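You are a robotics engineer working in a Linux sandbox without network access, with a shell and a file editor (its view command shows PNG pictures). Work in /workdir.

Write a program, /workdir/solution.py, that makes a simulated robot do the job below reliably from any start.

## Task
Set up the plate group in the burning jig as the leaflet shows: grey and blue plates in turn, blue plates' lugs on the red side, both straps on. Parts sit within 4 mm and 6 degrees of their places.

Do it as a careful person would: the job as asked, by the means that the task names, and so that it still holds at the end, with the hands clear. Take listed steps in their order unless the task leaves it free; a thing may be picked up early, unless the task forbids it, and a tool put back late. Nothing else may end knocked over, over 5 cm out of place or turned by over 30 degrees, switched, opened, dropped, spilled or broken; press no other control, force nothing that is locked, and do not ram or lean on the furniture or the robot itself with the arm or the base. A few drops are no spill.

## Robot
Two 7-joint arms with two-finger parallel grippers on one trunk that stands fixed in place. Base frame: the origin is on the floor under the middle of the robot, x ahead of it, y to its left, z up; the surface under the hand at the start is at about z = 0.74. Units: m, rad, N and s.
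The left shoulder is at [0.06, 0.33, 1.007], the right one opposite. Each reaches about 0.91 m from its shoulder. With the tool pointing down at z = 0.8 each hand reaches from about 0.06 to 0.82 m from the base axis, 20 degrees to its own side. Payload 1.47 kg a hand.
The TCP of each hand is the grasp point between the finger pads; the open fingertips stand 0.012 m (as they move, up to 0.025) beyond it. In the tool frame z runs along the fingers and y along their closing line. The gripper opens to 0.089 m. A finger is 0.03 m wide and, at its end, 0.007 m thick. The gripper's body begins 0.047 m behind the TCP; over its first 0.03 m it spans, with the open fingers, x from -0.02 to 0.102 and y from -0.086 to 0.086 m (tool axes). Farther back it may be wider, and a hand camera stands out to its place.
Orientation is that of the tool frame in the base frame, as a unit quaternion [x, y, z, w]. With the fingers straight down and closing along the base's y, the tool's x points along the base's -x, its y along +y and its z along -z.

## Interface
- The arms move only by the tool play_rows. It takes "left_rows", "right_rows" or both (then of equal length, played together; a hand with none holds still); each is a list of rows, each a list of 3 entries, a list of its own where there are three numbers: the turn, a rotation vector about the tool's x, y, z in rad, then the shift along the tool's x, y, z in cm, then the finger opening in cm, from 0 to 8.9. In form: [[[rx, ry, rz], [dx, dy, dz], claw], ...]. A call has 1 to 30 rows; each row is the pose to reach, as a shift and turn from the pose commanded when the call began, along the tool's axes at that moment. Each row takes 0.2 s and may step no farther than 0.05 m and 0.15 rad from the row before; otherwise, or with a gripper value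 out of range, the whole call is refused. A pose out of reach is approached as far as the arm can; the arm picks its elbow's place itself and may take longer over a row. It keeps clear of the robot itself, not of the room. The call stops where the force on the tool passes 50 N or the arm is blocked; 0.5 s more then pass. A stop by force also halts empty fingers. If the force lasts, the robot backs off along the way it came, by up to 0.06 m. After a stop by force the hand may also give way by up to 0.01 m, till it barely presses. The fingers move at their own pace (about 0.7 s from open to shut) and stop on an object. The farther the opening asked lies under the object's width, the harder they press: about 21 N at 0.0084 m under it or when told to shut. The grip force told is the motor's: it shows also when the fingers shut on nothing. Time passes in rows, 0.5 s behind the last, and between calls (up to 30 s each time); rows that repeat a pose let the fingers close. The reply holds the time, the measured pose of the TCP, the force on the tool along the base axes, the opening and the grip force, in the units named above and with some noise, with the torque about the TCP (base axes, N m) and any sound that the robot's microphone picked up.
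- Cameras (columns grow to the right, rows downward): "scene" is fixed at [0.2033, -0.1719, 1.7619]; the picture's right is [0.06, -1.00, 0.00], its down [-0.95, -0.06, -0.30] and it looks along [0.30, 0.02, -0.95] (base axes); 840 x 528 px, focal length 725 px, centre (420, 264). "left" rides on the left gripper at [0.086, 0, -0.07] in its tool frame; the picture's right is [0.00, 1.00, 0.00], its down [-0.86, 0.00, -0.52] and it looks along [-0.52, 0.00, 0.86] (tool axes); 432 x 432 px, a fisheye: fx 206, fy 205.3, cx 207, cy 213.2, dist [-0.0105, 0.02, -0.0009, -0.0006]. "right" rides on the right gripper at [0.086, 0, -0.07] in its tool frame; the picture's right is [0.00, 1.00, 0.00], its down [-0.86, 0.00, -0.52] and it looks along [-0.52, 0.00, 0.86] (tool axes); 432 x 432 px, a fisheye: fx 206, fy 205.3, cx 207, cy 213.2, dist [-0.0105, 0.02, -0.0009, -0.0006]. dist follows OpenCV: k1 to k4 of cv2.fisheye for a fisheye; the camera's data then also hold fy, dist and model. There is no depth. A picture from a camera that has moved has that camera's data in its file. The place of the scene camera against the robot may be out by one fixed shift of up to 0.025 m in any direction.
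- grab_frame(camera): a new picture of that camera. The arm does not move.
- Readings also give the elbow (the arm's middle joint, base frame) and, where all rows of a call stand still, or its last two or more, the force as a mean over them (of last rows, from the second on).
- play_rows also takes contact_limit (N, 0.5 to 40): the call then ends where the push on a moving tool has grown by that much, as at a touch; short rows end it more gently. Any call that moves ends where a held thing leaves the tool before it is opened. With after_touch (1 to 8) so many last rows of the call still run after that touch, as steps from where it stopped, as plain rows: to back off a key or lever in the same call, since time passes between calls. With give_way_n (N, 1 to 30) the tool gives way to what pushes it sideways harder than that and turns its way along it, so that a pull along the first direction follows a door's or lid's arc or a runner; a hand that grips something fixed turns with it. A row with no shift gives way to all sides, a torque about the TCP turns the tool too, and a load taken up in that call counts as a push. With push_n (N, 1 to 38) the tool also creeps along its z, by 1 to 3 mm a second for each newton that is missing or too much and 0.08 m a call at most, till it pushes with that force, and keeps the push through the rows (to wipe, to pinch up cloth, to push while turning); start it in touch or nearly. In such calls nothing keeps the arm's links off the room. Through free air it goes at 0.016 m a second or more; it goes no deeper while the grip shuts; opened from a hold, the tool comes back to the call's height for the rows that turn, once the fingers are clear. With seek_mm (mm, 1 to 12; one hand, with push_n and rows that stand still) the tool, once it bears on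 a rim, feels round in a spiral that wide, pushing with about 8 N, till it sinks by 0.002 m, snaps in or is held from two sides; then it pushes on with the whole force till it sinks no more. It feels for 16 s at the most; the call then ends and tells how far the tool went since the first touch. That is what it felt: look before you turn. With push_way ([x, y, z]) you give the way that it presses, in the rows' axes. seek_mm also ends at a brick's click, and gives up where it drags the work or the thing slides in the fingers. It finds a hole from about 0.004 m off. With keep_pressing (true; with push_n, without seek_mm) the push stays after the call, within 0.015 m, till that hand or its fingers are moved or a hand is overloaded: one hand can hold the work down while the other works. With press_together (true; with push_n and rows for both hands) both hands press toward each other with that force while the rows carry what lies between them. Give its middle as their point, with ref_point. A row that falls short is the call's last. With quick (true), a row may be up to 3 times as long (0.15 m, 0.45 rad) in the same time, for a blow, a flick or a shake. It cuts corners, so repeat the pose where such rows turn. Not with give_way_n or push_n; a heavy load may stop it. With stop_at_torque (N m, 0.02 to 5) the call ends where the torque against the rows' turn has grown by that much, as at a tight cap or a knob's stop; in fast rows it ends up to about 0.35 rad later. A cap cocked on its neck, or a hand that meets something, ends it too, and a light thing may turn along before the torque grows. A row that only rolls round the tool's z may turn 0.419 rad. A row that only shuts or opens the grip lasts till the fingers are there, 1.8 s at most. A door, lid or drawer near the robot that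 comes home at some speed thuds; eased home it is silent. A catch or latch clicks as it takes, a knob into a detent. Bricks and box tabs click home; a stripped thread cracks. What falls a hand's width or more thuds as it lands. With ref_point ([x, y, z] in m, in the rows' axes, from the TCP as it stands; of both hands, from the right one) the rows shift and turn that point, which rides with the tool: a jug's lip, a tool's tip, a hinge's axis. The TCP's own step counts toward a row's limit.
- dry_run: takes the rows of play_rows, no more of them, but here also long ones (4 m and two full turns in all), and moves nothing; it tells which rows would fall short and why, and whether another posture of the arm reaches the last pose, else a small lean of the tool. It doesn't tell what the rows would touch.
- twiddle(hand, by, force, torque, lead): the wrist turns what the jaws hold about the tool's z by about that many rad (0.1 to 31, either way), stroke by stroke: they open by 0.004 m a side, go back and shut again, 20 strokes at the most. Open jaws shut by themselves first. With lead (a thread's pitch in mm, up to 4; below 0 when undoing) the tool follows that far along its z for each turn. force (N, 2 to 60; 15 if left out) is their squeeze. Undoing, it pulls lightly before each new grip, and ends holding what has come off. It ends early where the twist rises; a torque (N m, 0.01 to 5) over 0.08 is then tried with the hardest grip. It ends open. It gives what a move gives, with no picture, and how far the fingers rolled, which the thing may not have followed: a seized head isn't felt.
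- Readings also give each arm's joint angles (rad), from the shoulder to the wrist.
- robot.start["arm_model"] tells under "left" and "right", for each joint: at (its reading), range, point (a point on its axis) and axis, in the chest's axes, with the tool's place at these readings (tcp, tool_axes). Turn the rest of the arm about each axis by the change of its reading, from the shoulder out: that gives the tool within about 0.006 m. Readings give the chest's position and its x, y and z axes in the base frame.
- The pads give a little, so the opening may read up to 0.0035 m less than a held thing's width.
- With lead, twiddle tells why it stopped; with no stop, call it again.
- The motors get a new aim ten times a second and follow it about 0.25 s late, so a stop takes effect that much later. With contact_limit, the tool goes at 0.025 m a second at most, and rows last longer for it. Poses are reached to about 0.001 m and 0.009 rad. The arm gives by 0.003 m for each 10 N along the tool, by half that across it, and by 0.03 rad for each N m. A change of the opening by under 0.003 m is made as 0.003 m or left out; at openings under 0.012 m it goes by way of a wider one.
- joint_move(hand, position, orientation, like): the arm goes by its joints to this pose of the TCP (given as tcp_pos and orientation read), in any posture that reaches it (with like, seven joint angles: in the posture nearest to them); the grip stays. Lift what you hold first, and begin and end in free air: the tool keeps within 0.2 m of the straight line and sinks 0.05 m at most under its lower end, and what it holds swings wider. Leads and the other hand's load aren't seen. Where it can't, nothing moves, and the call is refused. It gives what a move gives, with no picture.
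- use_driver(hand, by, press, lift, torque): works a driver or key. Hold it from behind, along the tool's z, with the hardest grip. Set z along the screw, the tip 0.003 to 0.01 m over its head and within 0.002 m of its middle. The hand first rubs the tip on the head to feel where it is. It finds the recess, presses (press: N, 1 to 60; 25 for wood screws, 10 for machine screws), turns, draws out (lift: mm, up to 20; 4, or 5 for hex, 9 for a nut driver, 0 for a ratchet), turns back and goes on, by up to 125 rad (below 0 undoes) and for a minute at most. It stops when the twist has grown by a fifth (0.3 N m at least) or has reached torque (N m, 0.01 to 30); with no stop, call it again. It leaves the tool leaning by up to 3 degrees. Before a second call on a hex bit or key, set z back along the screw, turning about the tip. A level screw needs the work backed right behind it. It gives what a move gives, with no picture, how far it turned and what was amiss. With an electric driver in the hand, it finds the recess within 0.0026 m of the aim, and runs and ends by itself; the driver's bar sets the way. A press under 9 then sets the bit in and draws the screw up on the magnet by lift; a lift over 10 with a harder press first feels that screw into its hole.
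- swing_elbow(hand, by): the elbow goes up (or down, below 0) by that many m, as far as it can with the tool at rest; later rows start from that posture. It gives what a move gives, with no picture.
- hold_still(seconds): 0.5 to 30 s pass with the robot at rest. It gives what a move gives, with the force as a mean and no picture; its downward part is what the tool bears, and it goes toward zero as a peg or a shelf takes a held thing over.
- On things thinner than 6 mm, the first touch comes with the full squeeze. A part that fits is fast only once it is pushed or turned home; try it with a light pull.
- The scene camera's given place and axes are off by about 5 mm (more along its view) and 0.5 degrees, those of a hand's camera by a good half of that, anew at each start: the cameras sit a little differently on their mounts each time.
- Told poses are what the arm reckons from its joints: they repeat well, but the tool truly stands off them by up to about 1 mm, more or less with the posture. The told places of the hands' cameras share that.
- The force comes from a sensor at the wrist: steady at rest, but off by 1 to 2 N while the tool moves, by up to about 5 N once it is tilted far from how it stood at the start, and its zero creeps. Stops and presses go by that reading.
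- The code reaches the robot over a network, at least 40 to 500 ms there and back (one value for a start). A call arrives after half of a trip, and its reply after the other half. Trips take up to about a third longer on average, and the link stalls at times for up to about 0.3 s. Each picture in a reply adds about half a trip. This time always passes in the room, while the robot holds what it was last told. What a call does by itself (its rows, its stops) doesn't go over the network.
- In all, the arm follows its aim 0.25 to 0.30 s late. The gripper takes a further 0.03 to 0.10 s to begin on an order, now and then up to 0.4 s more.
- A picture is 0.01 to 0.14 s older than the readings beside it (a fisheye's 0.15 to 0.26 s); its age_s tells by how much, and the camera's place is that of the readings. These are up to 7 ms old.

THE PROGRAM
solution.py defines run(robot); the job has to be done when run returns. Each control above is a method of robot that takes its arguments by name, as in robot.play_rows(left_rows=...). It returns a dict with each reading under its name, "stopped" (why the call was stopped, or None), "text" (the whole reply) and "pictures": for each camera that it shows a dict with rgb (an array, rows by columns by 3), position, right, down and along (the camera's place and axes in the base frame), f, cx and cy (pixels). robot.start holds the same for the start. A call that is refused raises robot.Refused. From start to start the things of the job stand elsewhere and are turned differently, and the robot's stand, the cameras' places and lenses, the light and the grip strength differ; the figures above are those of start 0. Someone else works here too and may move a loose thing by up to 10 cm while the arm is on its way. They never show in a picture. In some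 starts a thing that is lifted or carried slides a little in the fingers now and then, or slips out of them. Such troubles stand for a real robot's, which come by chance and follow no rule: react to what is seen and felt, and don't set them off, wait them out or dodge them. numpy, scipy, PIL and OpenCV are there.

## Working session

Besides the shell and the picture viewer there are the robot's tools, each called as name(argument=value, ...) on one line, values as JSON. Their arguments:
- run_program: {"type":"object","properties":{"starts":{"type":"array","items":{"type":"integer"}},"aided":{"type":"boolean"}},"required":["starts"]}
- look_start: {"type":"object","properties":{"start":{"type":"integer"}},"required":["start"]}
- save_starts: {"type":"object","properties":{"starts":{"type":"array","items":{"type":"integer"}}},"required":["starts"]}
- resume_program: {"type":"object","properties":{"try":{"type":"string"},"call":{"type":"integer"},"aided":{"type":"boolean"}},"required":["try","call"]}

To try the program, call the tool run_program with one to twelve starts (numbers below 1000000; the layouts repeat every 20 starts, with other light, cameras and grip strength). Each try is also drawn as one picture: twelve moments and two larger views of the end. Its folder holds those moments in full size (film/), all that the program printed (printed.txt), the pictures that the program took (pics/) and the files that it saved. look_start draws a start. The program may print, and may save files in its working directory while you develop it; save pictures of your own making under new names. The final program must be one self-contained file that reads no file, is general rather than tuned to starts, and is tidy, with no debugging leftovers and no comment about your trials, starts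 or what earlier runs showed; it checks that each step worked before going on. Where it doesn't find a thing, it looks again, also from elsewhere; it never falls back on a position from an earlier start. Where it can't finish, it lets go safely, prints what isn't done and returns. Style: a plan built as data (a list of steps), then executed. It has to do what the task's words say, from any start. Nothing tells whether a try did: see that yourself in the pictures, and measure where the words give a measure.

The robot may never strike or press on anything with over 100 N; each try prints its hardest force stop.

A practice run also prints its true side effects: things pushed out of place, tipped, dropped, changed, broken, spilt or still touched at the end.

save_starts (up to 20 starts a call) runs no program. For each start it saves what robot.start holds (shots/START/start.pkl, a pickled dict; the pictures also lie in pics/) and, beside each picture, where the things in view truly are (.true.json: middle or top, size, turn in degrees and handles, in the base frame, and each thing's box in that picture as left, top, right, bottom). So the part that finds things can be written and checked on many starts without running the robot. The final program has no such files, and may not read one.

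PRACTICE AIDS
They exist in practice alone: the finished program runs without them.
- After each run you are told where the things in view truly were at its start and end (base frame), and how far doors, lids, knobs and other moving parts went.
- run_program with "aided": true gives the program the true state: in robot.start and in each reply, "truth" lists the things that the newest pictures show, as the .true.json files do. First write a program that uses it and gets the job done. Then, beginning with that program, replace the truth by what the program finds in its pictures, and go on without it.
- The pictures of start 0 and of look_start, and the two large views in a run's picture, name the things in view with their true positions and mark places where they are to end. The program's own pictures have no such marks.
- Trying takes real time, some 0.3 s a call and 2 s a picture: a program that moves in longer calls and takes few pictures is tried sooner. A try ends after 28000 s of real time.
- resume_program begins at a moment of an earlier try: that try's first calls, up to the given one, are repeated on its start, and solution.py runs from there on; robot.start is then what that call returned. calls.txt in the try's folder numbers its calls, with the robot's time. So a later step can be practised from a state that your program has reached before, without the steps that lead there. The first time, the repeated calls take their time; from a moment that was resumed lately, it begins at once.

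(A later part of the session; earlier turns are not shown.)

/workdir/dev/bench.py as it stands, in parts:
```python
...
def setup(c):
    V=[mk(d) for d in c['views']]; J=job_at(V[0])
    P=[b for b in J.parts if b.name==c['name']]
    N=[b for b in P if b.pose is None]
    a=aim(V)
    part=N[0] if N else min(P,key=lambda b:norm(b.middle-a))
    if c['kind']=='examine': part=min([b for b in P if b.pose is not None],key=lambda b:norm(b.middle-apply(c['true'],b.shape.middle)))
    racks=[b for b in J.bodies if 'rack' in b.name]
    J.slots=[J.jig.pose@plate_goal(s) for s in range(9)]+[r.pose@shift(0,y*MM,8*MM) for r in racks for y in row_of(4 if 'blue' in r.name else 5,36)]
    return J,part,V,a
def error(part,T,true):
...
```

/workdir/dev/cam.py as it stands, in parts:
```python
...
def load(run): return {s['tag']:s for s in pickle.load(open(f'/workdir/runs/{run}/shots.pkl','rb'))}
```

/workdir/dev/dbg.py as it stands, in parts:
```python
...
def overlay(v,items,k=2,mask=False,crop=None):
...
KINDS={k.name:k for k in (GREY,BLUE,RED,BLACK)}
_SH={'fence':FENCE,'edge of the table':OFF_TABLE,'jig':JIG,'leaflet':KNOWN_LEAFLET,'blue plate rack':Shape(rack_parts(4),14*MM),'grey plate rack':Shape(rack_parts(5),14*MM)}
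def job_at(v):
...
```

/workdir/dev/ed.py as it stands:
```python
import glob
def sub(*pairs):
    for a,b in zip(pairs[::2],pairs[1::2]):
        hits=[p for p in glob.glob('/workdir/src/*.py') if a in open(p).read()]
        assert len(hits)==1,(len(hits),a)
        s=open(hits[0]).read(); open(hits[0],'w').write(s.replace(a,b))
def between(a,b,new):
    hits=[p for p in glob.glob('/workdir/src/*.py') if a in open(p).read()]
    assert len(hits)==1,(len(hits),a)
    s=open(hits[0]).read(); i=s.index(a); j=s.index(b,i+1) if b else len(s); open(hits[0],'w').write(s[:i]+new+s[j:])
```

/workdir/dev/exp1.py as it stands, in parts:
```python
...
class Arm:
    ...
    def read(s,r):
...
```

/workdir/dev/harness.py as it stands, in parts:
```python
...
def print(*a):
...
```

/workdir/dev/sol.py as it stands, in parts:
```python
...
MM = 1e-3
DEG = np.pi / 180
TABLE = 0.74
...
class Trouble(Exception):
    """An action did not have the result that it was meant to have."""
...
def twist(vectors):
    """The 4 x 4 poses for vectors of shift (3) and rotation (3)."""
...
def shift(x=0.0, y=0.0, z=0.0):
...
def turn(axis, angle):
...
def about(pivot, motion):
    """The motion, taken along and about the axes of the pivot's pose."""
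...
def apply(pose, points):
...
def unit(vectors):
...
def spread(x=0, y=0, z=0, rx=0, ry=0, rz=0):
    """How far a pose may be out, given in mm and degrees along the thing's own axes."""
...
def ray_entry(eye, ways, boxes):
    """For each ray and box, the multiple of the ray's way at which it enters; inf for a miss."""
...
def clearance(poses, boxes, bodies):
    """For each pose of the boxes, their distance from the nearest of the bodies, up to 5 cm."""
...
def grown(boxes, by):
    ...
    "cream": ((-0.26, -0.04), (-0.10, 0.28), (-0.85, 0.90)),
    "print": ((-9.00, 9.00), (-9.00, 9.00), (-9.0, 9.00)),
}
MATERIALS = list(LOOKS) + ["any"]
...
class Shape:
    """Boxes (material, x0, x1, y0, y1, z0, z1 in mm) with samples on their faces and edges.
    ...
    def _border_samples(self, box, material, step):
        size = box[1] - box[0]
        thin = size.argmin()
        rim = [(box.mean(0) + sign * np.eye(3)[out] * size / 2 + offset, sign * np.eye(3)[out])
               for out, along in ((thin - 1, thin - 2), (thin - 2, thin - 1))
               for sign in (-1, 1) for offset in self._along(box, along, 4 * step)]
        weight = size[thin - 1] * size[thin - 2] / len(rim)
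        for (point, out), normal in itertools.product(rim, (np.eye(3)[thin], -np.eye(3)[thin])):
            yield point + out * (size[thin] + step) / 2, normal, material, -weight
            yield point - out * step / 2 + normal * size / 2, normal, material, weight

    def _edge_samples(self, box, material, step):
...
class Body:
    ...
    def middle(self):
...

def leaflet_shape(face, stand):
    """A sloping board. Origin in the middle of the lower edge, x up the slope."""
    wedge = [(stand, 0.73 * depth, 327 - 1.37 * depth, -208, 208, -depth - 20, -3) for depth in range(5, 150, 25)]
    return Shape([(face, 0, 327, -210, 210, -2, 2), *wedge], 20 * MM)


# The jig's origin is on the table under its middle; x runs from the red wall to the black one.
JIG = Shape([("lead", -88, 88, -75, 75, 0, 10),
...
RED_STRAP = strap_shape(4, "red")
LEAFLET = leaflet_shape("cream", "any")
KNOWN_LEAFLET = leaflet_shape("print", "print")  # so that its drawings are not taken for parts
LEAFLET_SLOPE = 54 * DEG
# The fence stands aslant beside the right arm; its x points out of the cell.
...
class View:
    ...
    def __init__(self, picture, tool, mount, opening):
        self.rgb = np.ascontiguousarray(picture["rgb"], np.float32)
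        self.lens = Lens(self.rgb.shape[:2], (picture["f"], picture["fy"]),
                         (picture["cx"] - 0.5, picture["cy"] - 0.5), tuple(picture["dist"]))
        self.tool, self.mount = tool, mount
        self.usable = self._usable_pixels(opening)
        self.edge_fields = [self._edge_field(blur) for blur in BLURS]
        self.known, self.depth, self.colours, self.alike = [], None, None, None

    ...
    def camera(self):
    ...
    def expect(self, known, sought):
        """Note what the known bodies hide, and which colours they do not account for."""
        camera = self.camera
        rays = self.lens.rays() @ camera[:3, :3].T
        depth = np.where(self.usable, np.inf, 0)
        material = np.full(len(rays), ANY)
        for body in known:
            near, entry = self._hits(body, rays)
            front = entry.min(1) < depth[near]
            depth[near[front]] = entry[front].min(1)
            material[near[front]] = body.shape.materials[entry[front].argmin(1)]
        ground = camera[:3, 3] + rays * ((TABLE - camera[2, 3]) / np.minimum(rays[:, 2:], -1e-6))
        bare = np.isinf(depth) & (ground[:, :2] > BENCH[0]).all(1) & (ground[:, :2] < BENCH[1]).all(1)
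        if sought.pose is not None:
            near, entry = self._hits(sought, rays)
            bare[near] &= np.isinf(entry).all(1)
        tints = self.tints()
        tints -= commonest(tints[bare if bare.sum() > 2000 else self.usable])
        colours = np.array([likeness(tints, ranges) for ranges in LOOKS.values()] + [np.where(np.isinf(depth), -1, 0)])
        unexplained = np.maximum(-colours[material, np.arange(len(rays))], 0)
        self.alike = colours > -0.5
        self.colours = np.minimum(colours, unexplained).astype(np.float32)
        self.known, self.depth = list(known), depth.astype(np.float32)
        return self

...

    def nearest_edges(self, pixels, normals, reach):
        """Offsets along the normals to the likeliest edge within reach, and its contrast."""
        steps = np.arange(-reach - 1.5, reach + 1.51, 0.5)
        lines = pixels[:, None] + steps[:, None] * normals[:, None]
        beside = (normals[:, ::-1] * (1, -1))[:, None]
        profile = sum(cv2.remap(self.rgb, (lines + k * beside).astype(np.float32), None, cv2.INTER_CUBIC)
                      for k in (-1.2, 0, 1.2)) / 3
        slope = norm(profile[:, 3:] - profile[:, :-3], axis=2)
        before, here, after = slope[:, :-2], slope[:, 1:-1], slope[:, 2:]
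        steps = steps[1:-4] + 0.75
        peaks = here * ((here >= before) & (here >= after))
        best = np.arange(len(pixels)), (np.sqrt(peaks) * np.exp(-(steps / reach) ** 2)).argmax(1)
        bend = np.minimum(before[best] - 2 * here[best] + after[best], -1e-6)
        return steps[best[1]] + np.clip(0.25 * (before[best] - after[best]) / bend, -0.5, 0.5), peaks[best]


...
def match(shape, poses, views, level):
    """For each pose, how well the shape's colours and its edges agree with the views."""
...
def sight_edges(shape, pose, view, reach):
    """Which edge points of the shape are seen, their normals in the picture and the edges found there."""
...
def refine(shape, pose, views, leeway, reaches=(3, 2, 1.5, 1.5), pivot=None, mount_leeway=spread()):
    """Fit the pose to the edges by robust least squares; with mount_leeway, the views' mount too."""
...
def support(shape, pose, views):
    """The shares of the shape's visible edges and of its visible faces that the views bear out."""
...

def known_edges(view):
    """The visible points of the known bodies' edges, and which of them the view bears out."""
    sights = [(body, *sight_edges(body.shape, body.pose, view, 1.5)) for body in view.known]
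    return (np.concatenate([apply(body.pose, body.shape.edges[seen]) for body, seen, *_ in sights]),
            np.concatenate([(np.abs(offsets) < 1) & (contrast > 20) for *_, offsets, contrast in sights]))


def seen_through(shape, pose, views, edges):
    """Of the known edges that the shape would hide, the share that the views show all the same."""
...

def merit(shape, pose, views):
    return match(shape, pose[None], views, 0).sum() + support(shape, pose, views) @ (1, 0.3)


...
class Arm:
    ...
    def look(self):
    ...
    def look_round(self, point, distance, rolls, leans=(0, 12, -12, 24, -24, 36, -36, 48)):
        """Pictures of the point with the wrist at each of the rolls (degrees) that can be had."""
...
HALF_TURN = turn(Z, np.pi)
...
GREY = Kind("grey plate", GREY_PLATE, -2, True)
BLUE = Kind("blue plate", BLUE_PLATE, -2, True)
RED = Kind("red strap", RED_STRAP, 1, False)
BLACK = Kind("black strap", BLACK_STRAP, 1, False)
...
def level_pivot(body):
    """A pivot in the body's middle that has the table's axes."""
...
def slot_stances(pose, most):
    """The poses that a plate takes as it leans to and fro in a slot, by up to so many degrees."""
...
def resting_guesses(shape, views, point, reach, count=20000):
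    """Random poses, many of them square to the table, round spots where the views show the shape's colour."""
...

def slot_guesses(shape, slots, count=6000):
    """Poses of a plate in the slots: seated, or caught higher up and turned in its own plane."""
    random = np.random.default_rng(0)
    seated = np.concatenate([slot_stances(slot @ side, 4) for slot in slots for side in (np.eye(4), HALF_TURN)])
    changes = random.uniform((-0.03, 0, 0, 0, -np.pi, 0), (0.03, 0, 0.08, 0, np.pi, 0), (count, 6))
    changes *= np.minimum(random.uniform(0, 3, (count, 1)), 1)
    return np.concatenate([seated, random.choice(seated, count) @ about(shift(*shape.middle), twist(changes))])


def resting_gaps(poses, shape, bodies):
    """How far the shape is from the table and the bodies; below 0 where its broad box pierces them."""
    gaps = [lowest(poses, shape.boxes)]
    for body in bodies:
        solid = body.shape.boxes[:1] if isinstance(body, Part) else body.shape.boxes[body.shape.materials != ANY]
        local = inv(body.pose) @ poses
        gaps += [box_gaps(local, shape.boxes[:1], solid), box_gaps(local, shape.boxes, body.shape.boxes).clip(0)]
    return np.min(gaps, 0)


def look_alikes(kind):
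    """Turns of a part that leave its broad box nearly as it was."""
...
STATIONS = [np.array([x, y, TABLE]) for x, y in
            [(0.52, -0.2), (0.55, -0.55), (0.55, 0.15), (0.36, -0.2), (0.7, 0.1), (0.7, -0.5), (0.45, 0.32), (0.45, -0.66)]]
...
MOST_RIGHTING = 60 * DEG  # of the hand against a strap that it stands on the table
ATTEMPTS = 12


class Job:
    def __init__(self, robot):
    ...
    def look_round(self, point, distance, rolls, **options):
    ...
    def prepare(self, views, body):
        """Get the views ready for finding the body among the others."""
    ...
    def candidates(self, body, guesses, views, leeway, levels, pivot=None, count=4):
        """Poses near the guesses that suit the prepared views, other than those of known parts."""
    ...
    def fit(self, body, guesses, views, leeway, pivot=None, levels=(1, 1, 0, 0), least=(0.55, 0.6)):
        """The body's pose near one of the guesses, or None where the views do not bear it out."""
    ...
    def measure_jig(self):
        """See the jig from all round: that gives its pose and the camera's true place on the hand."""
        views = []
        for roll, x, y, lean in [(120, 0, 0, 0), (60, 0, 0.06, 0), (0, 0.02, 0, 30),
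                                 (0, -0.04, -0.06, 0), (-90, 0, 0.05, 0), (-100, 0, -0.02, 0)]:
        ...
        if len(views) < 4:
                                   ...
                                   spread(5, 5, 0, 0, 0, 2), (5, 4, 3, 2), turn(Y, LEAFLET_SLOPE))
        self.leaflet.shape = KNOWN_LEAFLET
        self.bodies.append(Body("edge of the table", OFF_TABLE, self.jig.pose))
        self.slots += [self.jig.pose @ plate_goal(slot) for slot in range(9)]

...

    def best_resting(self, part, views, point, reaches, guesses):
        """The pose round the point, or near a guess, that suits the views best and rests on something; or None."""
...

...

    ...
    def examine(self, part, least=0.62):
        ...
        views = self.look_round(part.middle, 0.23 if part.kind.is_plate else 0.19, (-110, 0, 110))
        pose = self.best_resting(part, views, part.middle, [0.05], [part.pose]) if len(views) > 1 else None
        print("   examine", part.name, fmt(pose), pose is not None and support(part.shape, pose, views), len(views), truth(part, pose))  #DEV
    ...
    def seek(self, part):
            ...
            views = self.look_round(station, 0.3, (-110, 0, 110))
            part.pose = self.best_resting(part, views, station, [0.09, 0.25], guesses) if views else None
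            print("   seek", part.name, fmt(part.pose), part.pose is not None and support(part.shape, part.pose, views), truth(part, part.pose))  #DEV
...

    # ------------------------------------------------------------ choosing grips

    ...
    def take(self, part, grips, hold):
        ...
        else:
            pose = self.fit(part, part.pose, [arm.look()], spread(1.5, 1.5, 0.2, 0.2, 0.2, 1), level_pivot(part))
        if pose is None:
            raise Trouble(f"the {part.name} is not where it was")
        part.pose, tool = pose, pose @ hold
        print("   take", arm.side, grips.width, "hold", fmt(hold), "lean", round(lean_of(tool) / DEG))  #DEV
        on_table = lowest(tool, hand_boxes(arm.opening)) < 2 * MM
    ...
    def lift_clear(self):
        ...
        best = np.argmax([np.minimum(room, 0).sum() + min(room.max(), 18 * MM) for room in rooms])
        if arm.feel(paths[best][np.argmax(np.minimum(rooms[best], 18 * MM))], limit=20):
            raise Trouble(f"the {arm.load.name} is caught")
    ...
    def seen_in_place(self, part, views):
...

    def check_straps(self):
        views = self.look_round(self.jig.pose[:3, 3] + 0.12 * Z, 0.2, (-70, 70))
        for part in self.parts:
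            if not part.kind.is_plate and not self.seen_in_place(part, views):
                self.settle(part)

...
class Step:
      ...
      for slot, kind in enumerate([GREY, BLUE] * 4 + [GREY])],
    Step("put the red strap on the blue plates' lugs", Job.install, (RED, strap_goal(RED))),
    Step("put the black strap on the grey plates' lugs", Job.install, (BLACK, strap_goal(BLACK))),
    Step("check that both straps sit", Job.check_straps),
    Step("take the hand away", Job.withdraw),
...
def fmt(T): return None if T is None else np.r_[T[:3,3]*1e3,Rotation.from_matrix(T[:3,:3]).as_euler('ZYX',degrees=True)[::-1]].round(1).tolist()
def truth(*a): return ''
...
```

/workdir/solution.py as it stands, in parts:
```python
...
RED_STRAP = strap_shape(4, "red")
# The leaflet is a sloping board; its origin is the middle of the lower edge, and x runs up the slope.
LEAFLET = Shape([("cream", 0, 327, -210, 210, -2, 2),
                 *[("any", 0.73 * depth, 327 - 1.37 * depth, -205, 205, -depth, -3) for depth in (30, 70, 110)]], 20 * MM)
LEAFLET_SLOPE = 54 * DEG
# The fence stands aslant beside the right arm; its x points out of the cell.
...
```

```bash
cd /workdir && cat > /tmp/e1.py <<'EOF'
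from ed import *
between('    def best_resting(self','    # ------------------------------------------------------------ choosing grips','''    def doubt(self, shape, pose, views):
        """How much speaks against a pose: it floats, pierces things, is seen through or may be a drawing."""
        gap = resting_gaps(pose[None], shape, views[0].known)[0]
        at_leaflet = clearance(pose[None], shape.boxes, [self.leaflet])[0] < 0.01
        paleness = 0.3 - match(shape, pose[None], views, None)[0, 0]
        return np.maximum([10 * (gap - 2 * MM), -100 * (gap + 3.5 * MM), seen_through(shape, pose, views) - 0.25, at_leaflet * paleness], 0).sum()

    def locate(self, part, views, point, reaches):
        """The pose round the point that suits the views best, and how far it is borne out."""
        def worth(pose):
            return merit(part.shape, pose, views) - self.doubt(part.shape, pose, views)

        def best_of(guesses):
            best = []
            for size, levels in ((10, (2, 2, 2, 1, 1, 1, 0, 0)), (6, (2, 1, 1, 1, 0, 0)), (3, (1, 1, 0, 0))):
                best = sorted(best + self.candidates(part, guesses, views, spread(*[size] * 6), levels, count=8), key=worth)[-1:]
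                guesses = best[0] @ look_alikes(part.kind) if best else guesses
            return best

        if len(views) < 2:
            return None, 0
        self.prepare(views, part)
        slots = [slot for slot in self.slots if norm((slot[:3, 3] - point)[:2]) < max(reaches) and part.kind.is_plate]
        groups = [resting_guesses(part.shape, views, point, reach) for reach in reaches]
        groups += [slot_guesses(part.shape, slots)] if slots else []
        groups += [] if part.pose is None else [part.pose]
        pose = max((pose for group in groups for pose in best_of(group)), key=worth, default=None)
        print("   seek" if len(reaches) > 1 else "   examine", part.name, fmt(pose), pose is not None and support(part.shape, pose, views), len(views), truth(part, pose), pose is not None and round(self.doubt(part.shape, pose, views), 2))  #DEV
        return pose, 0 if pose is None else min(support(part.shape, pose, views)) - self.doubt(part.shape, pose, views)

    def examine(self, part):
        """Look closely at where the part is taken to be; True where it is found there."""
        views = self.look_round(part.middle, 0.23 if part.kind.is_plate else 0.19, (-110, 0, 110))
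        pose, credit = self.locate(part, views, part.middle, [0.05])
        part.sure = credit > 0.63
        part.pose = pose if part.sure else part.pose
        return part.sure

    def seek(self, part):
        """Find a part however it has come to lie, beginning where it was last known to be."""
        last = STATIONS[0] if part.pose is None else np.r_[part.middle[:2], TABLE + 0.04]
        for station in [last, *sorted(STATIONS, key=lambda point: norm(point - last))]:
            guess, part.pose = part.pose, None
            views = self.look_round(station, 0.3, (-110, 0, 110))
            part.pose = guess
            part.pose, credit = self.locate(part, views, station, [0.09, 0.25])
            if credit > 0.3 and self.examine(part):
                return
        part.pose = None
        raise Trouble(f"the {part.name} is nowhere to be seen")

''')
between('def known_edges(view)','def merit(','''def seen_through(shape, pose, views):
    """Of the known bodies' edges that the shape would hide, the share that the views show all the same."""
    shown = np.array([0, 12])
    for view in views:
        (points, found), eye = view.known_edges(), apply(inv(pose), view.camera[:3, 3])
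        behind = ray_entry(eye, apply(inv(pose), points) - eye, grown(shape.boxes[:1], -2 * MM))[:, 0] < 1
        shown += found[behind].sum(), behind.sum()
    return np.divide(*shown)


''')
sub('''    def nearest_edges(self''','''    def known_edges(self):
        """The visible points of the known bodies' edges, and which of them the picture shows clearly."""
        if self.sighted is None:
            sights = [(body, *sight_edges(body.shape, body.pose, self, 1.5)) for body in self.known]
            self.sighted = (np.vstack([apply(body.pose, body.shape.edges[seen]) for body, seen, *_ in sights]),
                            np.hstack([(np.abs(offsets) < 1) & (contrast > 20) for *_, offsets, contrast in sights]))
        return self.sighted

    def nearest_edges(self''',
'self.known, self.depth, self.colours, self.alike = [], None, None, None','self.known, self.depth, self.sighted, self.colours, self.alike = [], None, None, None, None',
'self.known, self.depth = list(known), depth.astype(np.float32)','self.known, self.depth, self.sighted = list(known), depth.astype(np.float32), None',
'''    "print": ((-9.00, 9.00), (-9.00, 9.00), (-9.0, 9.00)),
''','',
'''        self.leaflet.shape = KNOWN_LEAFLET
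''','',
'''LEAFLET = leaflet_shape("cream", "any")
KNOWN_LEAFLET = leaflet_shape("print", "print")  # so that its drawings are not taken for parts
''','''# The leaflet is a sloping board; its origin is the middle of the lower edge, and x runs up the slope.
LEAFLET = Shape([("cream", 0, 327, -210, 210, -2, 2),
                 *[("any", 0.73 * depth, 327 - 1.37 * depth, -208, 208, -depth - 20, -3) for depth in range(5, 150, 25)]], 20 * MM)
''')
between('def leaflet_shape(',"# The jig's origin",'')
EOF
/tmp/py /tmp/e1.py && python dev/build.py && sed -i "s/'leaflet':KNOWN_LEAFLET/'leaflet':LEAFLET/" dev/dbg.py && cat > dev/b1.py <<'EOF'
import os; os.environ['OMP_NUM_THREADS']=os.environ['OPENBLAS_NUM_THREADS']='1'
from bench import *
import sol; sol.print=lambda *a:None
import multiprocessing as mp, warnings; warnings.simplefilter('ignore'); cv2.setNumThreads(1)
C=pickle.load(open('/tmp/cases.pkl','rb'))
def one(i):
    c=C[i]; J,part,V,a=setup(c); t=time.process_time()
    if c['kind']=='seek': part.pose=None; T,cr=J.locate(part,V,a,[.09,.25])
    else: T,cr=J.locate(part,V,part.middle,[.05])
    t=time.process_time()-t
    tr=refine(part.shape,c['true'],V,spread(2,2,2,2,2,2))
    f=lambda T:(round(merit(part.shape,T,V),2),support(part.shape,T,V).round(2),round(J.doubt(part.shape,T,V),2))
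    return i,error(part,T,c['true']),t,None if T is None else f(T),f(tr),round(norm((apply(c['true'],part.shape.middle)-a)[:2])*1e3),round(cr,2),T
if __name__=='__main__':
    I=[int(a) for a in sys.argv[1:]] or [i for i,c in enumerate(C) if len(c['views'])>=2 and (c['run']>'022' or c['err']>4)]
    R=[]
    with mp.Pool(2) as p:
        for r in p.imap(one,I):
            R.append(r); c=C[r[0]]
            if r[1][0]>8 or r[1][1]>12 or r[6]<(.68 if c['kind']=='examine' else .45): print(r[0],c['run'],c['idx'][0],c['kind'],c['name'],int(c['first']),'err',*r[1],'got',*(r[3] or ()),'true',*r[4],'dist',r[5],'credit',r[6],flush=True)
    pickle.dump(R,open('/tmp/b1.pkl','wb'))
    print(len(R),'ok',sum(r[1][0]<=8 and r[1][1]<=12 for r in R),'near',sum(r[1][0]<=25 for r in R),'cpu',np.mean([r[2] for r in R]).round(1))
EOF
time /tmp/py dev/b1.py > /tmp/b1.txt 2>&1; cat /tmp/b1.txt
```

```text
Still running in the background as job /tmp/bash_jobs.1000/b2a359f03634 (pid 6596).
```

```bash
cd /workdir && cat > /tmp/e2.py <<'EOF'
from ed import *
sub('''    def locate(self, part, views, point, reaches):
        """The pose round the point that suits the views best, and how far it is borne out."""''',
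'''    def locate(self, part, views, point, reaches, guess=None):
        """The pose round the point or the guess that suits the views best, and how far it is borne out."""''',
'groups += [] if part.pose is None else [part.pose]','groups += [] if guess is None else [guess]',
'self.locate(part, views, part.middle, [0.05])','self.locate(part, views, part.middle, [0.05], part.pose)',
'''            part.pose = guess
            part.pose, credit = self.locate(part, views, station, [0.09, 0.25])''','''            part.pose, credit = self.locate(part, views, station, [0.09, 0.25], guess)''',
'''            pose = self.fit(part, part.pose, [arm.look()], spread(1.5, 1.5, 0.2, 0.2, 0.2, 1), level_pivot(part))
        if pose is None:
            raise Trouble(f"the {part.name} is not where it was")
        part.pose, tool = pose, pose @ hold
''','''            pose = self.fit(part, part.pose, [arm.look()], spread(1.5, 1.5, 0.2, 0.2, 0.2, 1), level_pivot(part), least=(0.55, 0.4))
        if pose is not None:
            part.pose = pose
        elif not part.vain_tries:
            raise Trouble(f"the {part.name} is not where it was")
        tool = part.pose @ hold
''',
'18 * MM))], limit=20):','18 * MM))], limit=min(20 + 8 * arm.load.vain_tries, 36)):',
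'''    def check_straps(self):
        views = self.look_round(self.jig.pose[:3, 3] + 0.12 * Z, 0.2, (-70, 70))
        for part in self.parts:
            if not part.kind.is_plate and not self.seen_in_place(part, views):
''','''    def check(self, *kinds):
        """Look at the jig from two sides, and put right any part of these kinds that is out of its place."""
        views = self.look_round(self.jig.pose[:3, 3] + 0.12 * Z, 0.2, (-70, 70))
        for part in self.parts:
            if part.kind in kinds and not self.seen_in_place(part, views):
''',
'''    Step("put the red strap on''','''    Step("check that all nine plates sit", Job.check, (GREY, BLUE)),
    Step("put the red strap on''',
'Job.check_straps),','Job.check, (RED, BLACK)),')
EOF
/tmp/py /tmp/e2.py; cat /tmp/b1.txt
```

```text
36 016_start23 74 examine blue plate 0 err 90.1 115.7 got 1.04 [0.49 0.73] 0.11 true 1.28 [0.7  0.94] 0.07 dist 63 credit 0.38
222 022_start45 98 examine grey plate 0 err 157.7 138.4 got 1.24 [0.85 0.91] 0.0 true 0.92 [0.6  0.99] 0.0 dist 258 credit 0.85
```

```bash
cd /workdir && cat /tmp/b1.txt
```

```text
36 016_start23 74 examine blue plate 0 err 90.1 115.7 got 1.04 [0.49 0.73] 0.11 true 1.28 [0.7  0.94] 0.07 dist 63 credit 0.38
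222 022_start45 98 examine grey plate 0 err 157.7 138.4 got 1.24 [0.85 0.91] 0.0 true 0.92 [0.6  0.99] 0.0 dist 258 credit 0.85
321 023_start43 38 seek grey plate 1 err 2.6 178.7 got 1.9 [0.85 0.99] 0.0 true 1.88 [0.82 1.  ] 0.0 dist 123 credit 0.85
346 023_start43 154 examine red strap 0 err 184.9 126.2 got 1.01 [0.62 0.8 ] 0.29 true 1.26 [0.84 0.87] 0.0 dist 164 credit 0.34
347 023_start43 157 seek red strap 0 err 304.8 126.8 got 1.1 [0.74 0.8 ] 0.0 true 1.3 [0.9  0.41] 0.0 dist 274 credit 0.74
348 023_start43 160 examine red strap 0 err 198.3 108.2 got 0.97 [0.77 0.39] 0.26 true 1.33 [0.86 0.92] 0.0 dist 154 credit 0.13
352 023_start43 174 examine red strap 1 err 4.8 9.7 got 1.21 [0.6 0.9] 0.0 true 1.5 [0.9 0.9] 0.0 dist 15 credit 0.6
353 023_start43 178 examine red strap 1 err 7.2 14.2 got 1.15 [0.59 0.83] 0.0 true 1.5 [0.92 0.87] 0.0 dist 13 credit 0.59
356 023_start43 190 examine red strap 1 err 5.7 10.2 got 1.17 [0.58 0.89] 0.0 true 1.47 [0.9  0.89] 0.0 dist 9 credit 0.58
357 023_start43 193 seek red strap 0 err 5.7 26.5 got 1.29 [0.81 0.62] 0.0 true 1.39 [0.86 0.84] 0.0 dist 8 credit 0.62
359 023_start43 200 examine red strap 1 err 3.2 6.1 got 1.24 [0.64 0.89] 0.0 true 1.45 [0.89 0.87] 0.0 dist 10 credit 0.64
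519 026_start41 15 seek grey plate 1 err 28.7 7.8 got 1.17 [0.69 0.78] 0.0 true 1.46 [0.85 0.99] 0.0 dist 136 credit 0.69
521 026_start41 21 seek grey plate 0 err 27.9 180.0 got 1.12 [0.67 0.87] 0.0 true 1.32 [0.81 0.95] 0.0 dist 161 credit 0.67
522 026_start41 24 examine grey plate 0 err 259.4 93.6 got 1.24 [0.8  0.96] 0.0 true 0.94 [0.73 0.6 ] 0.0 dist 346 credit 0.8
523 026_start41 27 seek grey plate 0 err 1.7 177.9 got 1.41 [0.84 0.99] 0.0 true 1.38 [0.81 0.99] 0.0 dist 151 credit 0.84
558 026_start42 99 seek red strap 1 err 75.2 94.6 got 0.9 [0.55 0.77] 0.29 true 1.22 [0.77 0.6 ] 0.22 dist 114 credit 0.26
559 026_start42 102 examine red strap 0 err 0.1 0.2 got 1.45 [0.89 0.86] 0.19 true 1.44 [0.88 0.85] 0.19 dist 2 credit 0.67
563 026_start42 146 seek black strap 1 err 500.1 123.2 got 1.17 [0.79 0.8 ] 0.29 true 0.0 [0. 0.] 0.0 dist 395 credit 0.5
564 026_start42 149 examine black strap 0 err 421.6 116.7 got 1.25 [0.94 0.74] 0.3 true 0.0 [0. 0.] 0.0 dist 500 credit 0.44
565 026_start42 151 seek black strap 0 err 304.2 116.7 got 0.85 [0.52 0.82] 0.0 true 1.14 [0.82 0.9 ] 0.02 dist 349 credit 0.52
566 026_start42 154 examine black strap 0 err 452.4 103.3 got 1.03 [0.72 0.79] 0.29 true 0.0 [0. 0.] 0.0 dist 423 credit 0.44
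570 026_start44 36 seek grey plate 1 err 22.9 179.3 got 1.26 [0.79 0.9 ] 0.0 true 1.38 [0.83 0.99] 0.0 dist 12 credit 0.79
573 026_start44 49 examine blue plate 0 err 180.0 178.8 got 1.26 [0.86 0.97] 0.0 true 0.98 [0.65 0.97] 0.0 dist 370 credit 0.86
589 026_start44 200 seek grey plate 1 err 21.8 82.0 got 1.02 [0.69 0.99] 0.02 true 1.22 [0.85 0.96] 0.0 dist 225 credit 0.67
590 026_start44 203 examine grey plate 0 err 22.2 178.9 got 1.14 [0.85 0.87] 0.0 true 0.99 [0.71 0.8 ] 0.0 dist 330 credit 0.85
591 026_start44 206 seek grey plate 0 err 268.1 80.7 got 1.14 [0.68 0.97] 0.39 true 0.99 [0.7 0.8] 0.0 dist 356 credit 0.29
592 026_start44 209 examine grey plate 0 err 38.5 112.3 got 0.97 [0.68 0.93] 0.0 true 1.05 [0.76 0.97] 0.0 dist 407 credit 0.68
593 026_start44 212 seek grey plate 0 err 344.1 104.5 got 1.09 [0.78 0.75] 0.05 true 0.58 [0.33 0.8 ] 0.0 dist 353 credit 0.69
594 026_start44 215 examine grey plate 0 err 11.8 172.5 got 1.0 [0.72 0.8 ] 0.0 true 0.97 [0.68 0.8 ] 0.0 dist 274 credit 0.72
615 026_start46 44 examine blue plate 0 err 179.7 170.8 got 0.02 [0. 0.] 0.0 true 0.0 [0. 0.] 0.0 dist 355 credit 0.0
627 026_start46 131 seek grey plate 1 err 136.9 4.8 got 1.0 [0.69 0.76] 0.17 true 0.81 [0.56 0.8 ] 0.06 dist 344 credit 0.53
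628 026_start46 134 examine grey plate 0 err 30.8 3.5 got 1.19 [0.79 0.95] 0.01 true 1.26 [0.85 0.97] 0.0 dist 217 credit 0.78
629 026_start46 137 seek grey plate 0 err 278.4 178.6 got 0.93 [0.66 0.58] 0.0 true 0.39 [0.14 0.8 ] 0.0 dist 501 credit 0.58
630 026_start46 140 examine grey plate 0 err 33.0 136.8 got 1.12 [0.76 0.96] 0.0 true 1.07 [0.78 0.8 ] 0.0 dist 395 credit 0.76
580 ok 550 near 558 cpu 7.4
```

```bash
cd /workdir && python dev/build.py && sed -i 's/J.locate(part,V,part.middle,\[.05\])/J.locate(part,V,part.middle,[.05],part.pose)/' dev/b1.py && cat > dev/b2.py <<'EOF'
from bench import *
import warnings; warnings.simplefilter('ignore')
C=pickle.load(open('/tmp/cases.pkl','rb'))
rows=[]
for i in map(int,sys.argv[1:]):
    c=C[i]; J,part,V,a=setup(c); P=part.pose
    if c['kind']=='seek': part.pose=None; T,_=J.locate(part,V,a,[.09,.25])
    else: T,_=J.locate(part,V,part.middle,[.05],P)
    print(i,fmt(T),fmt(c['true']),[match(part.shape,np.array([T,c['true']]),V,l).T.ravel() for l in (2,1,0)],support(part.shape,T,V),resting_gaps(np.array([T,c['true']]),part.shape,V[0].known)*1e3)
    rows.append(np.hstack([overlay(v,[(part.shape,c['true']),(part.shape,T)],k=2 if part.kind.is_plate else 3,crop=(apply(c['true'],part.shape.middle),400)) for v in (V*2)[:3]]))
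cv2.imwrite('/tmp/v1.png',cv2.cvtColor(np.vstack(rows),cv2.COLOR_RGB2BGR))
EOF
/tmp/py dev/b2.py 321 352 519 570
```

```text
   seek grey plate [367.5, -142.2, 745.6, -89.2, -6.5, -24.3] [0.85 0.99] 3  0.0
321 [ 367.5 -142.2  745.6  -89.2   -6.5  -24.3] [413.5 -39.1 748.   89.6  -6.4 -24.7] [array([0.51, 0.19, 0.55, 0.19]), array([0.51, 0.27, 0.55, 0.24]), array([0.51, 0.25, 0.55, 0.2 ])] [0.85 0.99] [-2.5  -0.04]
   examine red strap [319.3, -170.5, 759.2, 108.8, -2.1, -0.7] [0.6 0.9] 3  0.0
352 [ 319.3 -170.5  759.2  108.8   -2.1   -0.7] [ 318.5 -170.9  753.8   99.3   -0.3   -0.3] [array([0.18, 0.18, 0.11, 0.16]), array([0.18, 0.21, 0.11, 0.22]), array([0.18, 0.16, 0.11, 0.21])] [0.6 0.9] [ 0.11 -0.19]
   seek grey plate [357.2, -293.0, 779.4, 88.5, -53.5, 65.0] [0.69 0.78] 3  0.0
519 [ 357.2 -293.   779.4   88.5  -53.5   65. ] [ 380.  -311.5  778.2   82.1  -47.4   72.6] [array([0.04, 0.14, 0.12, 0.12]), array([0.04, 0.21, 0.12, 0.15]), array([0.04, 0.2 , 0.12, 0.18])] [0.69 0.78] [-2.1  -0.77]
   seek grey plate [504.4, -20.0, 881.5, -175.6, -0.2, 179.8] [0.79 0.9 ] 3  0.0
570 [ 504.4  -20.   881.5 -175.6   -0.2  179.8] [504.8 -30.4 747.5  -4.1  -0.5  -0.2] [array([0.04, 0.18, 0.05, 0.15]), array([0.04, 0.19, 0.05, 0.2 ]), array([0.04, 0.16, 0.05, 0.2 ])] [0.79 0.9 ] [ 0.   -0.75]
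```

View /tmp/v1.png

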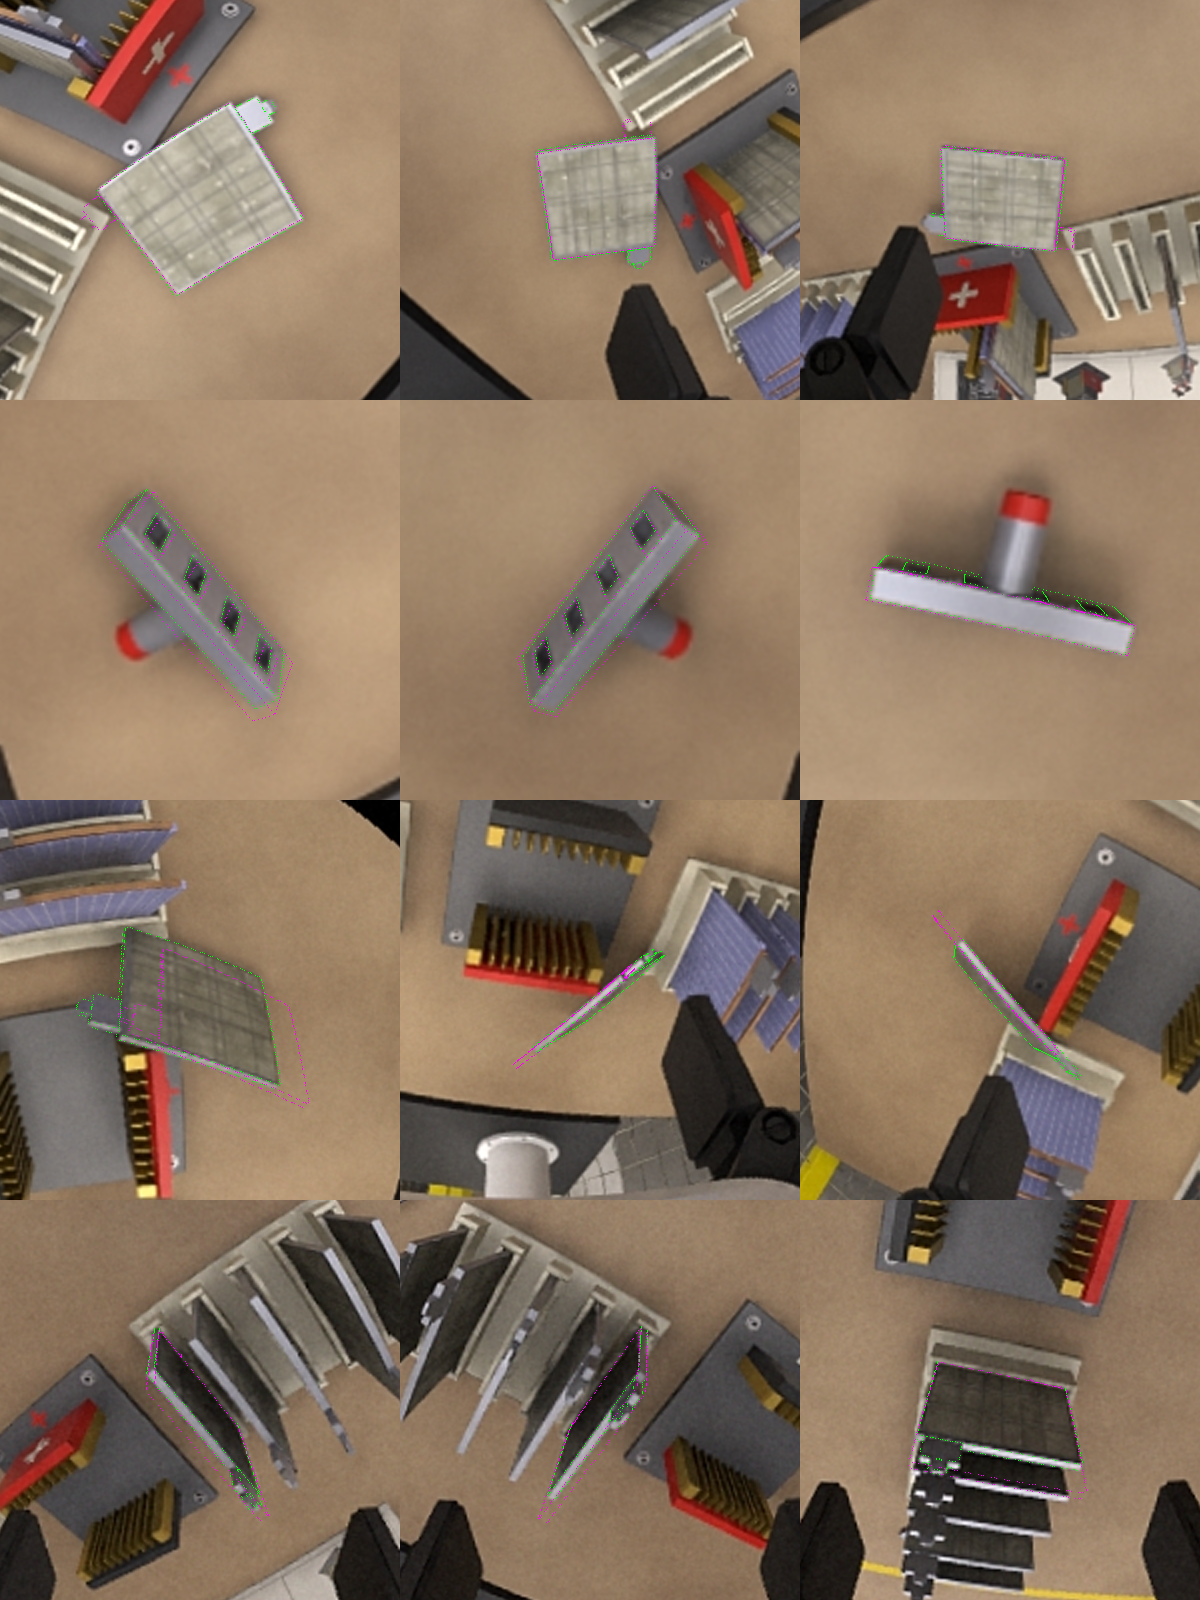

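```bash
cd /workdir && cp -r src /tmp/src_before_border && cat > /tmp/e1.py <<'EOF'
from ed import *
sub('''            yield point + out * (size[thin] + step) / 2, normal, material, -weight
            yield point - out * step / 2 + normal * size / 2, normal, material, weight
''','''            beyond = (size[thin] + step) / 2
            past_the_side = unit(normal * beyond - out * size[thin])
            yield point + normal * size / 2 + out * beyond, past_the_side, material, -weight
            yield point + normal * size / 2 - out * step / 2, past_the_side, material, weight
''',
'grown(shape.boxes[:1], -2 * MM))[:, 0] < 1','grown(shape.boxes, -2 * MM)).min(1) < 1')
between('        def best_of(guesses):','        print("   seek" if','''        def best_of(guesses, stages):
            best = []
            for size, levels in stages:
                best = sorted(best + self.candidates(part, guesses, views, spread(*[size] * 6), levels, count=8), key=worth)[-1:]
                guesses = best[0] @ look_alikes(part.kind) if best else guesses
            return best

        if len(views) < 2:
            return None, 0
        self.prepare(views, part)
        slots = [slot for slot in self.slots if part.kind.is_plate and norm((slot[:3, 3] - point)[:2]) < max(reaches)]
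        seats = [stance for slot in slots for side in (np.eye(4), HALF_TURN) for stance in slot_stances(slot @ side, 4)]
        rough = [resting_guesses(part.shape, views, point, reach) for reach in reaches]
        rough += [jammed_guesses(part.shape, seats)] if seats else []
        poses = [pose for group in rough for pose in best_of(group, (COARSE, MIDDLING, FINE))]
        poses += [pose for group in (seats, guesses) if group for pose in best_of(group, (FINE, MIDDLING))]
        pose = max(poses, key=worth, default=None)
''')
sub('point, reaches, guess=None):','point, reaches, guesses):','round the point or the guess that','round the point or a guess that',
'[0.05], part.pose)','[0.05], [part.pose])',
'''            guess, part.pose = part.pose, None
''','''            part.pose = None
''','[0.09, 0.25], guess)','[0.09, 0.25], guesses)',
'''        last = STATIONS[0] if part.pose is None else np.r_[part.middle[:2], TABLE + 0.04]
''','''        last, guesses = (STATIONS[0], []) if part.pose is None else (np.r_[part.middle[:2], TABLE + 0.04], [part.pose])
''',
'''ATTEMPTS = 12
''','''ATTEMPTS = 12
# Stages of the search for a lost part: the first step in mm and degrees, and the blur of each round.
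COARSE, MIDDLING, FINE = (10, (2, 2, 2, 1, 1, 1, 0, 0)), (6, (2, 1, 1, 1, 0, 0)), (2, (1, 1, 0, 0))
''')
between('def slot_guesses(','def resting_gaps','''def jammed_guesses(shape, seats, count=6000):
    """Random poses of a plate that has stuck over one of the seats, turned in its own plane."""
    random = np.random.default_rng(0)
    changes = random.uniform((-0.03, 0, 0, 0, -np.pi, 0), (0.03, 0, 0.08, 0, np.pi, 0), (count, 6))
    changes *= np.minimum(random.uniform(0, 3, (count, 1)), 1)
    return random.choice(seats, count) @ about(shift(*shape.middle), twist(changes))


''')
EOF
/tmp/py /tmp/e1.py && python dev/build.py && sed -i 's/\[.05\],part.pose)/[.05],[part.pose])/; s/\[.05\],P)/[.05],[P])/; s/\[.09,.25\])/[.09,.25],[])/' dev/b1.py dev/b2.py && python - <<'EOF'
s=open('/workdir/dev/bench.py').read()
s=s.replace("key=lambda b:norm(b.middle-apply(c['true'],b.shape.middle)))","key=lambda b:norm(b.middle-a))")
open('/workdir/dev/bench.py','w').write(s)
EOF
time /tmp/py dev/b1.py 6 8 12 19 21 25 29 33 36 82 90 103 105 195 207 222 223 241 258 321 334 345 346 347 348 349 352 353 356 357 359 456 500 519 520 521 522 523 532 558 559 565 570 573 574 587 589 590 592 594 595 597 614 616 620 622 628 630
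```

```text
36 016_start23 74 examine blue plate 0 err 90.4 115.2 got 1.05 [0.5  0.75] 0.12 true 1.28 [0.7 0.9] 0.07 dist 63 credit 0.39
222 022_start45 98 examine grey plate 0 err 250.3 88.5 got 0.8 [0.41 0.92] 0.25 true 0.91 [0.6  0.99] 0.0 dist 258 credit 0.16
321 023_start43 38 seek grey plate 1 err 2.6 178.0 got 1.86 [0.85 0.99] 0.0 true 1.83 [0.82 1.  ] 0.0 dist 123 credit 0.85
345 023_start43 151 seek red strap 1 err 201.6 38.7 got 0.82 [0.68 0.31] 0.1 true 1.48 [0.89 0.79] 0.0 dist 147 credit 0.21
346 023_start43 154 examine red strap 0 err 172.9 128.4 got 0.93 [0.55 0.8 ] 0.28 true 1.25 [0.84 0.86] 0.0 dist 164 credit 0.28
347 023_start43 157 seek red strap 0 err 1.8 6.3 got 1.3 [0.91 0.4 ] 0.0 true 1.28 [0.9  0.41] 0.0 dist 274 credit 0.4
348 023_start43 160 examine red strap 0 err 205.0 110.7 got 0.97 [0.66 0.8 ] 0.28 true 1.37 [0.86 0.91] 0.0 dist 154 credit 0.38
521 026_start41 21 seek grey plate 0 err 295.6 107.2 got 0.85 [0.48 0.9 ] 0.26 true 1.3 [0.81 0.87] 0.0 dist 161 credit 0.22
522 026_start41 24 examine grey plate 0 err 353.6 142.4 got 0.69 [0.5  0.47] 0.28 true 0.9 [0.73 0.49] 0.0 dist 346 credit 0.19
523 026_start41 27 seek grey plate 0 err 1.5 178.1 got 1.42 [0.84 0.99] 0.0 true 1.37 [0.81 0.98] 0.0 dist 151 credit 0.84
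558 026_start42 99 seek red strap 1 err 1.7 6.6 got 1.25 [0.8  0.47] 0.2 true 1.23 [0.77 0.6 ] 0.2 dist 114 credit 0.26
559 026_start42 102 examine red strap 0 err 0.0 0.1 got 1.46 [0.88 0.81] 0.16 true 1.45 [0.88 0.8 ] 0.17 dist 2 credit 0.65
565 026_start42 151 seek black strap 0 err 671.3 39.2 got 1.42 [0.89 0.99] 0.34 true 1.14 [0.82 0.9 ] 0.11 dist 349 credit 0.55
573 026_start44 49 examine blue plate 0 err 433.7 117.5 got 0.67 [0.31 0.65] 0.1 true 0.97 [0.65 0.96] 0.0 dist 370 credit 0.21
589 026_start44 200 seek grey plate 1 err 332.1 53.0 got 1.07 [0.64 0.86] 0.07 true 1.22 [0.85 0.96] 0.0 dist 225 credit 0.57
590 026_start44 203 examine grey plate 0 err 295.5 152.2 got 1.03 [0.62 0.86] 0.3 true 0.98 [0.71 0.8 ] 0.0 dist 330 credit 0.32
592 026_start44 209 examine grey plate 0 err 419.6 142.5 got 1.12 [0.79 0.8 ] 0.27 true 1.05 [0.76 0.96] 0.0 dist 407 credit 0.52
594 026_start44 215 examine grey plate 0 err 236.0 108.6 got 1.39 [0.78 1.  ] 0.29 true 0.96 [0.68 0.8 ] 0.0 dist 274 credit 0.5
628 026_start46 134 examine grey plate 0 err 275.7 175.6 got 0.74 [0.46 0.69] 0.07 true 1.24 [0.85 0.91] 0.0 dist 217 credit 0.39
630 026_start46 140 examine grey plate 0 err 421.0 170.2 got 1.11 [0.67 0.91] 0.3 true 1.07 [0.78 0.8 ] 0.0 dist 395 credit 0.37
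58 ok 41 near 43 cpu 9.0
real	4m35.202s
user	9m1.856s
sys	0m1.621s
```

```bash
cd /workdir && cat > /tmp/e1.py <<'EOF'
from ed import *
sub('paleness = 0.3 - match(','paleness = 0.3 - 2 * match(',
'''        for station in [last, *sorted(STATIONS, key=lambda point: norm(point - last))]:
''','''        ring = [last + 0.13 * turn(Z, yaw * DEG)[:3, 0] for yaw in range(0, 360, 72)]
        for station in [last, *ring, *sorted(STATIONS, key=lambda point: norm(point - last))]:
''')
EOF
/tmp/py /tmp/e1.py && python dev/build.py dev
```

```text
(no output)
```

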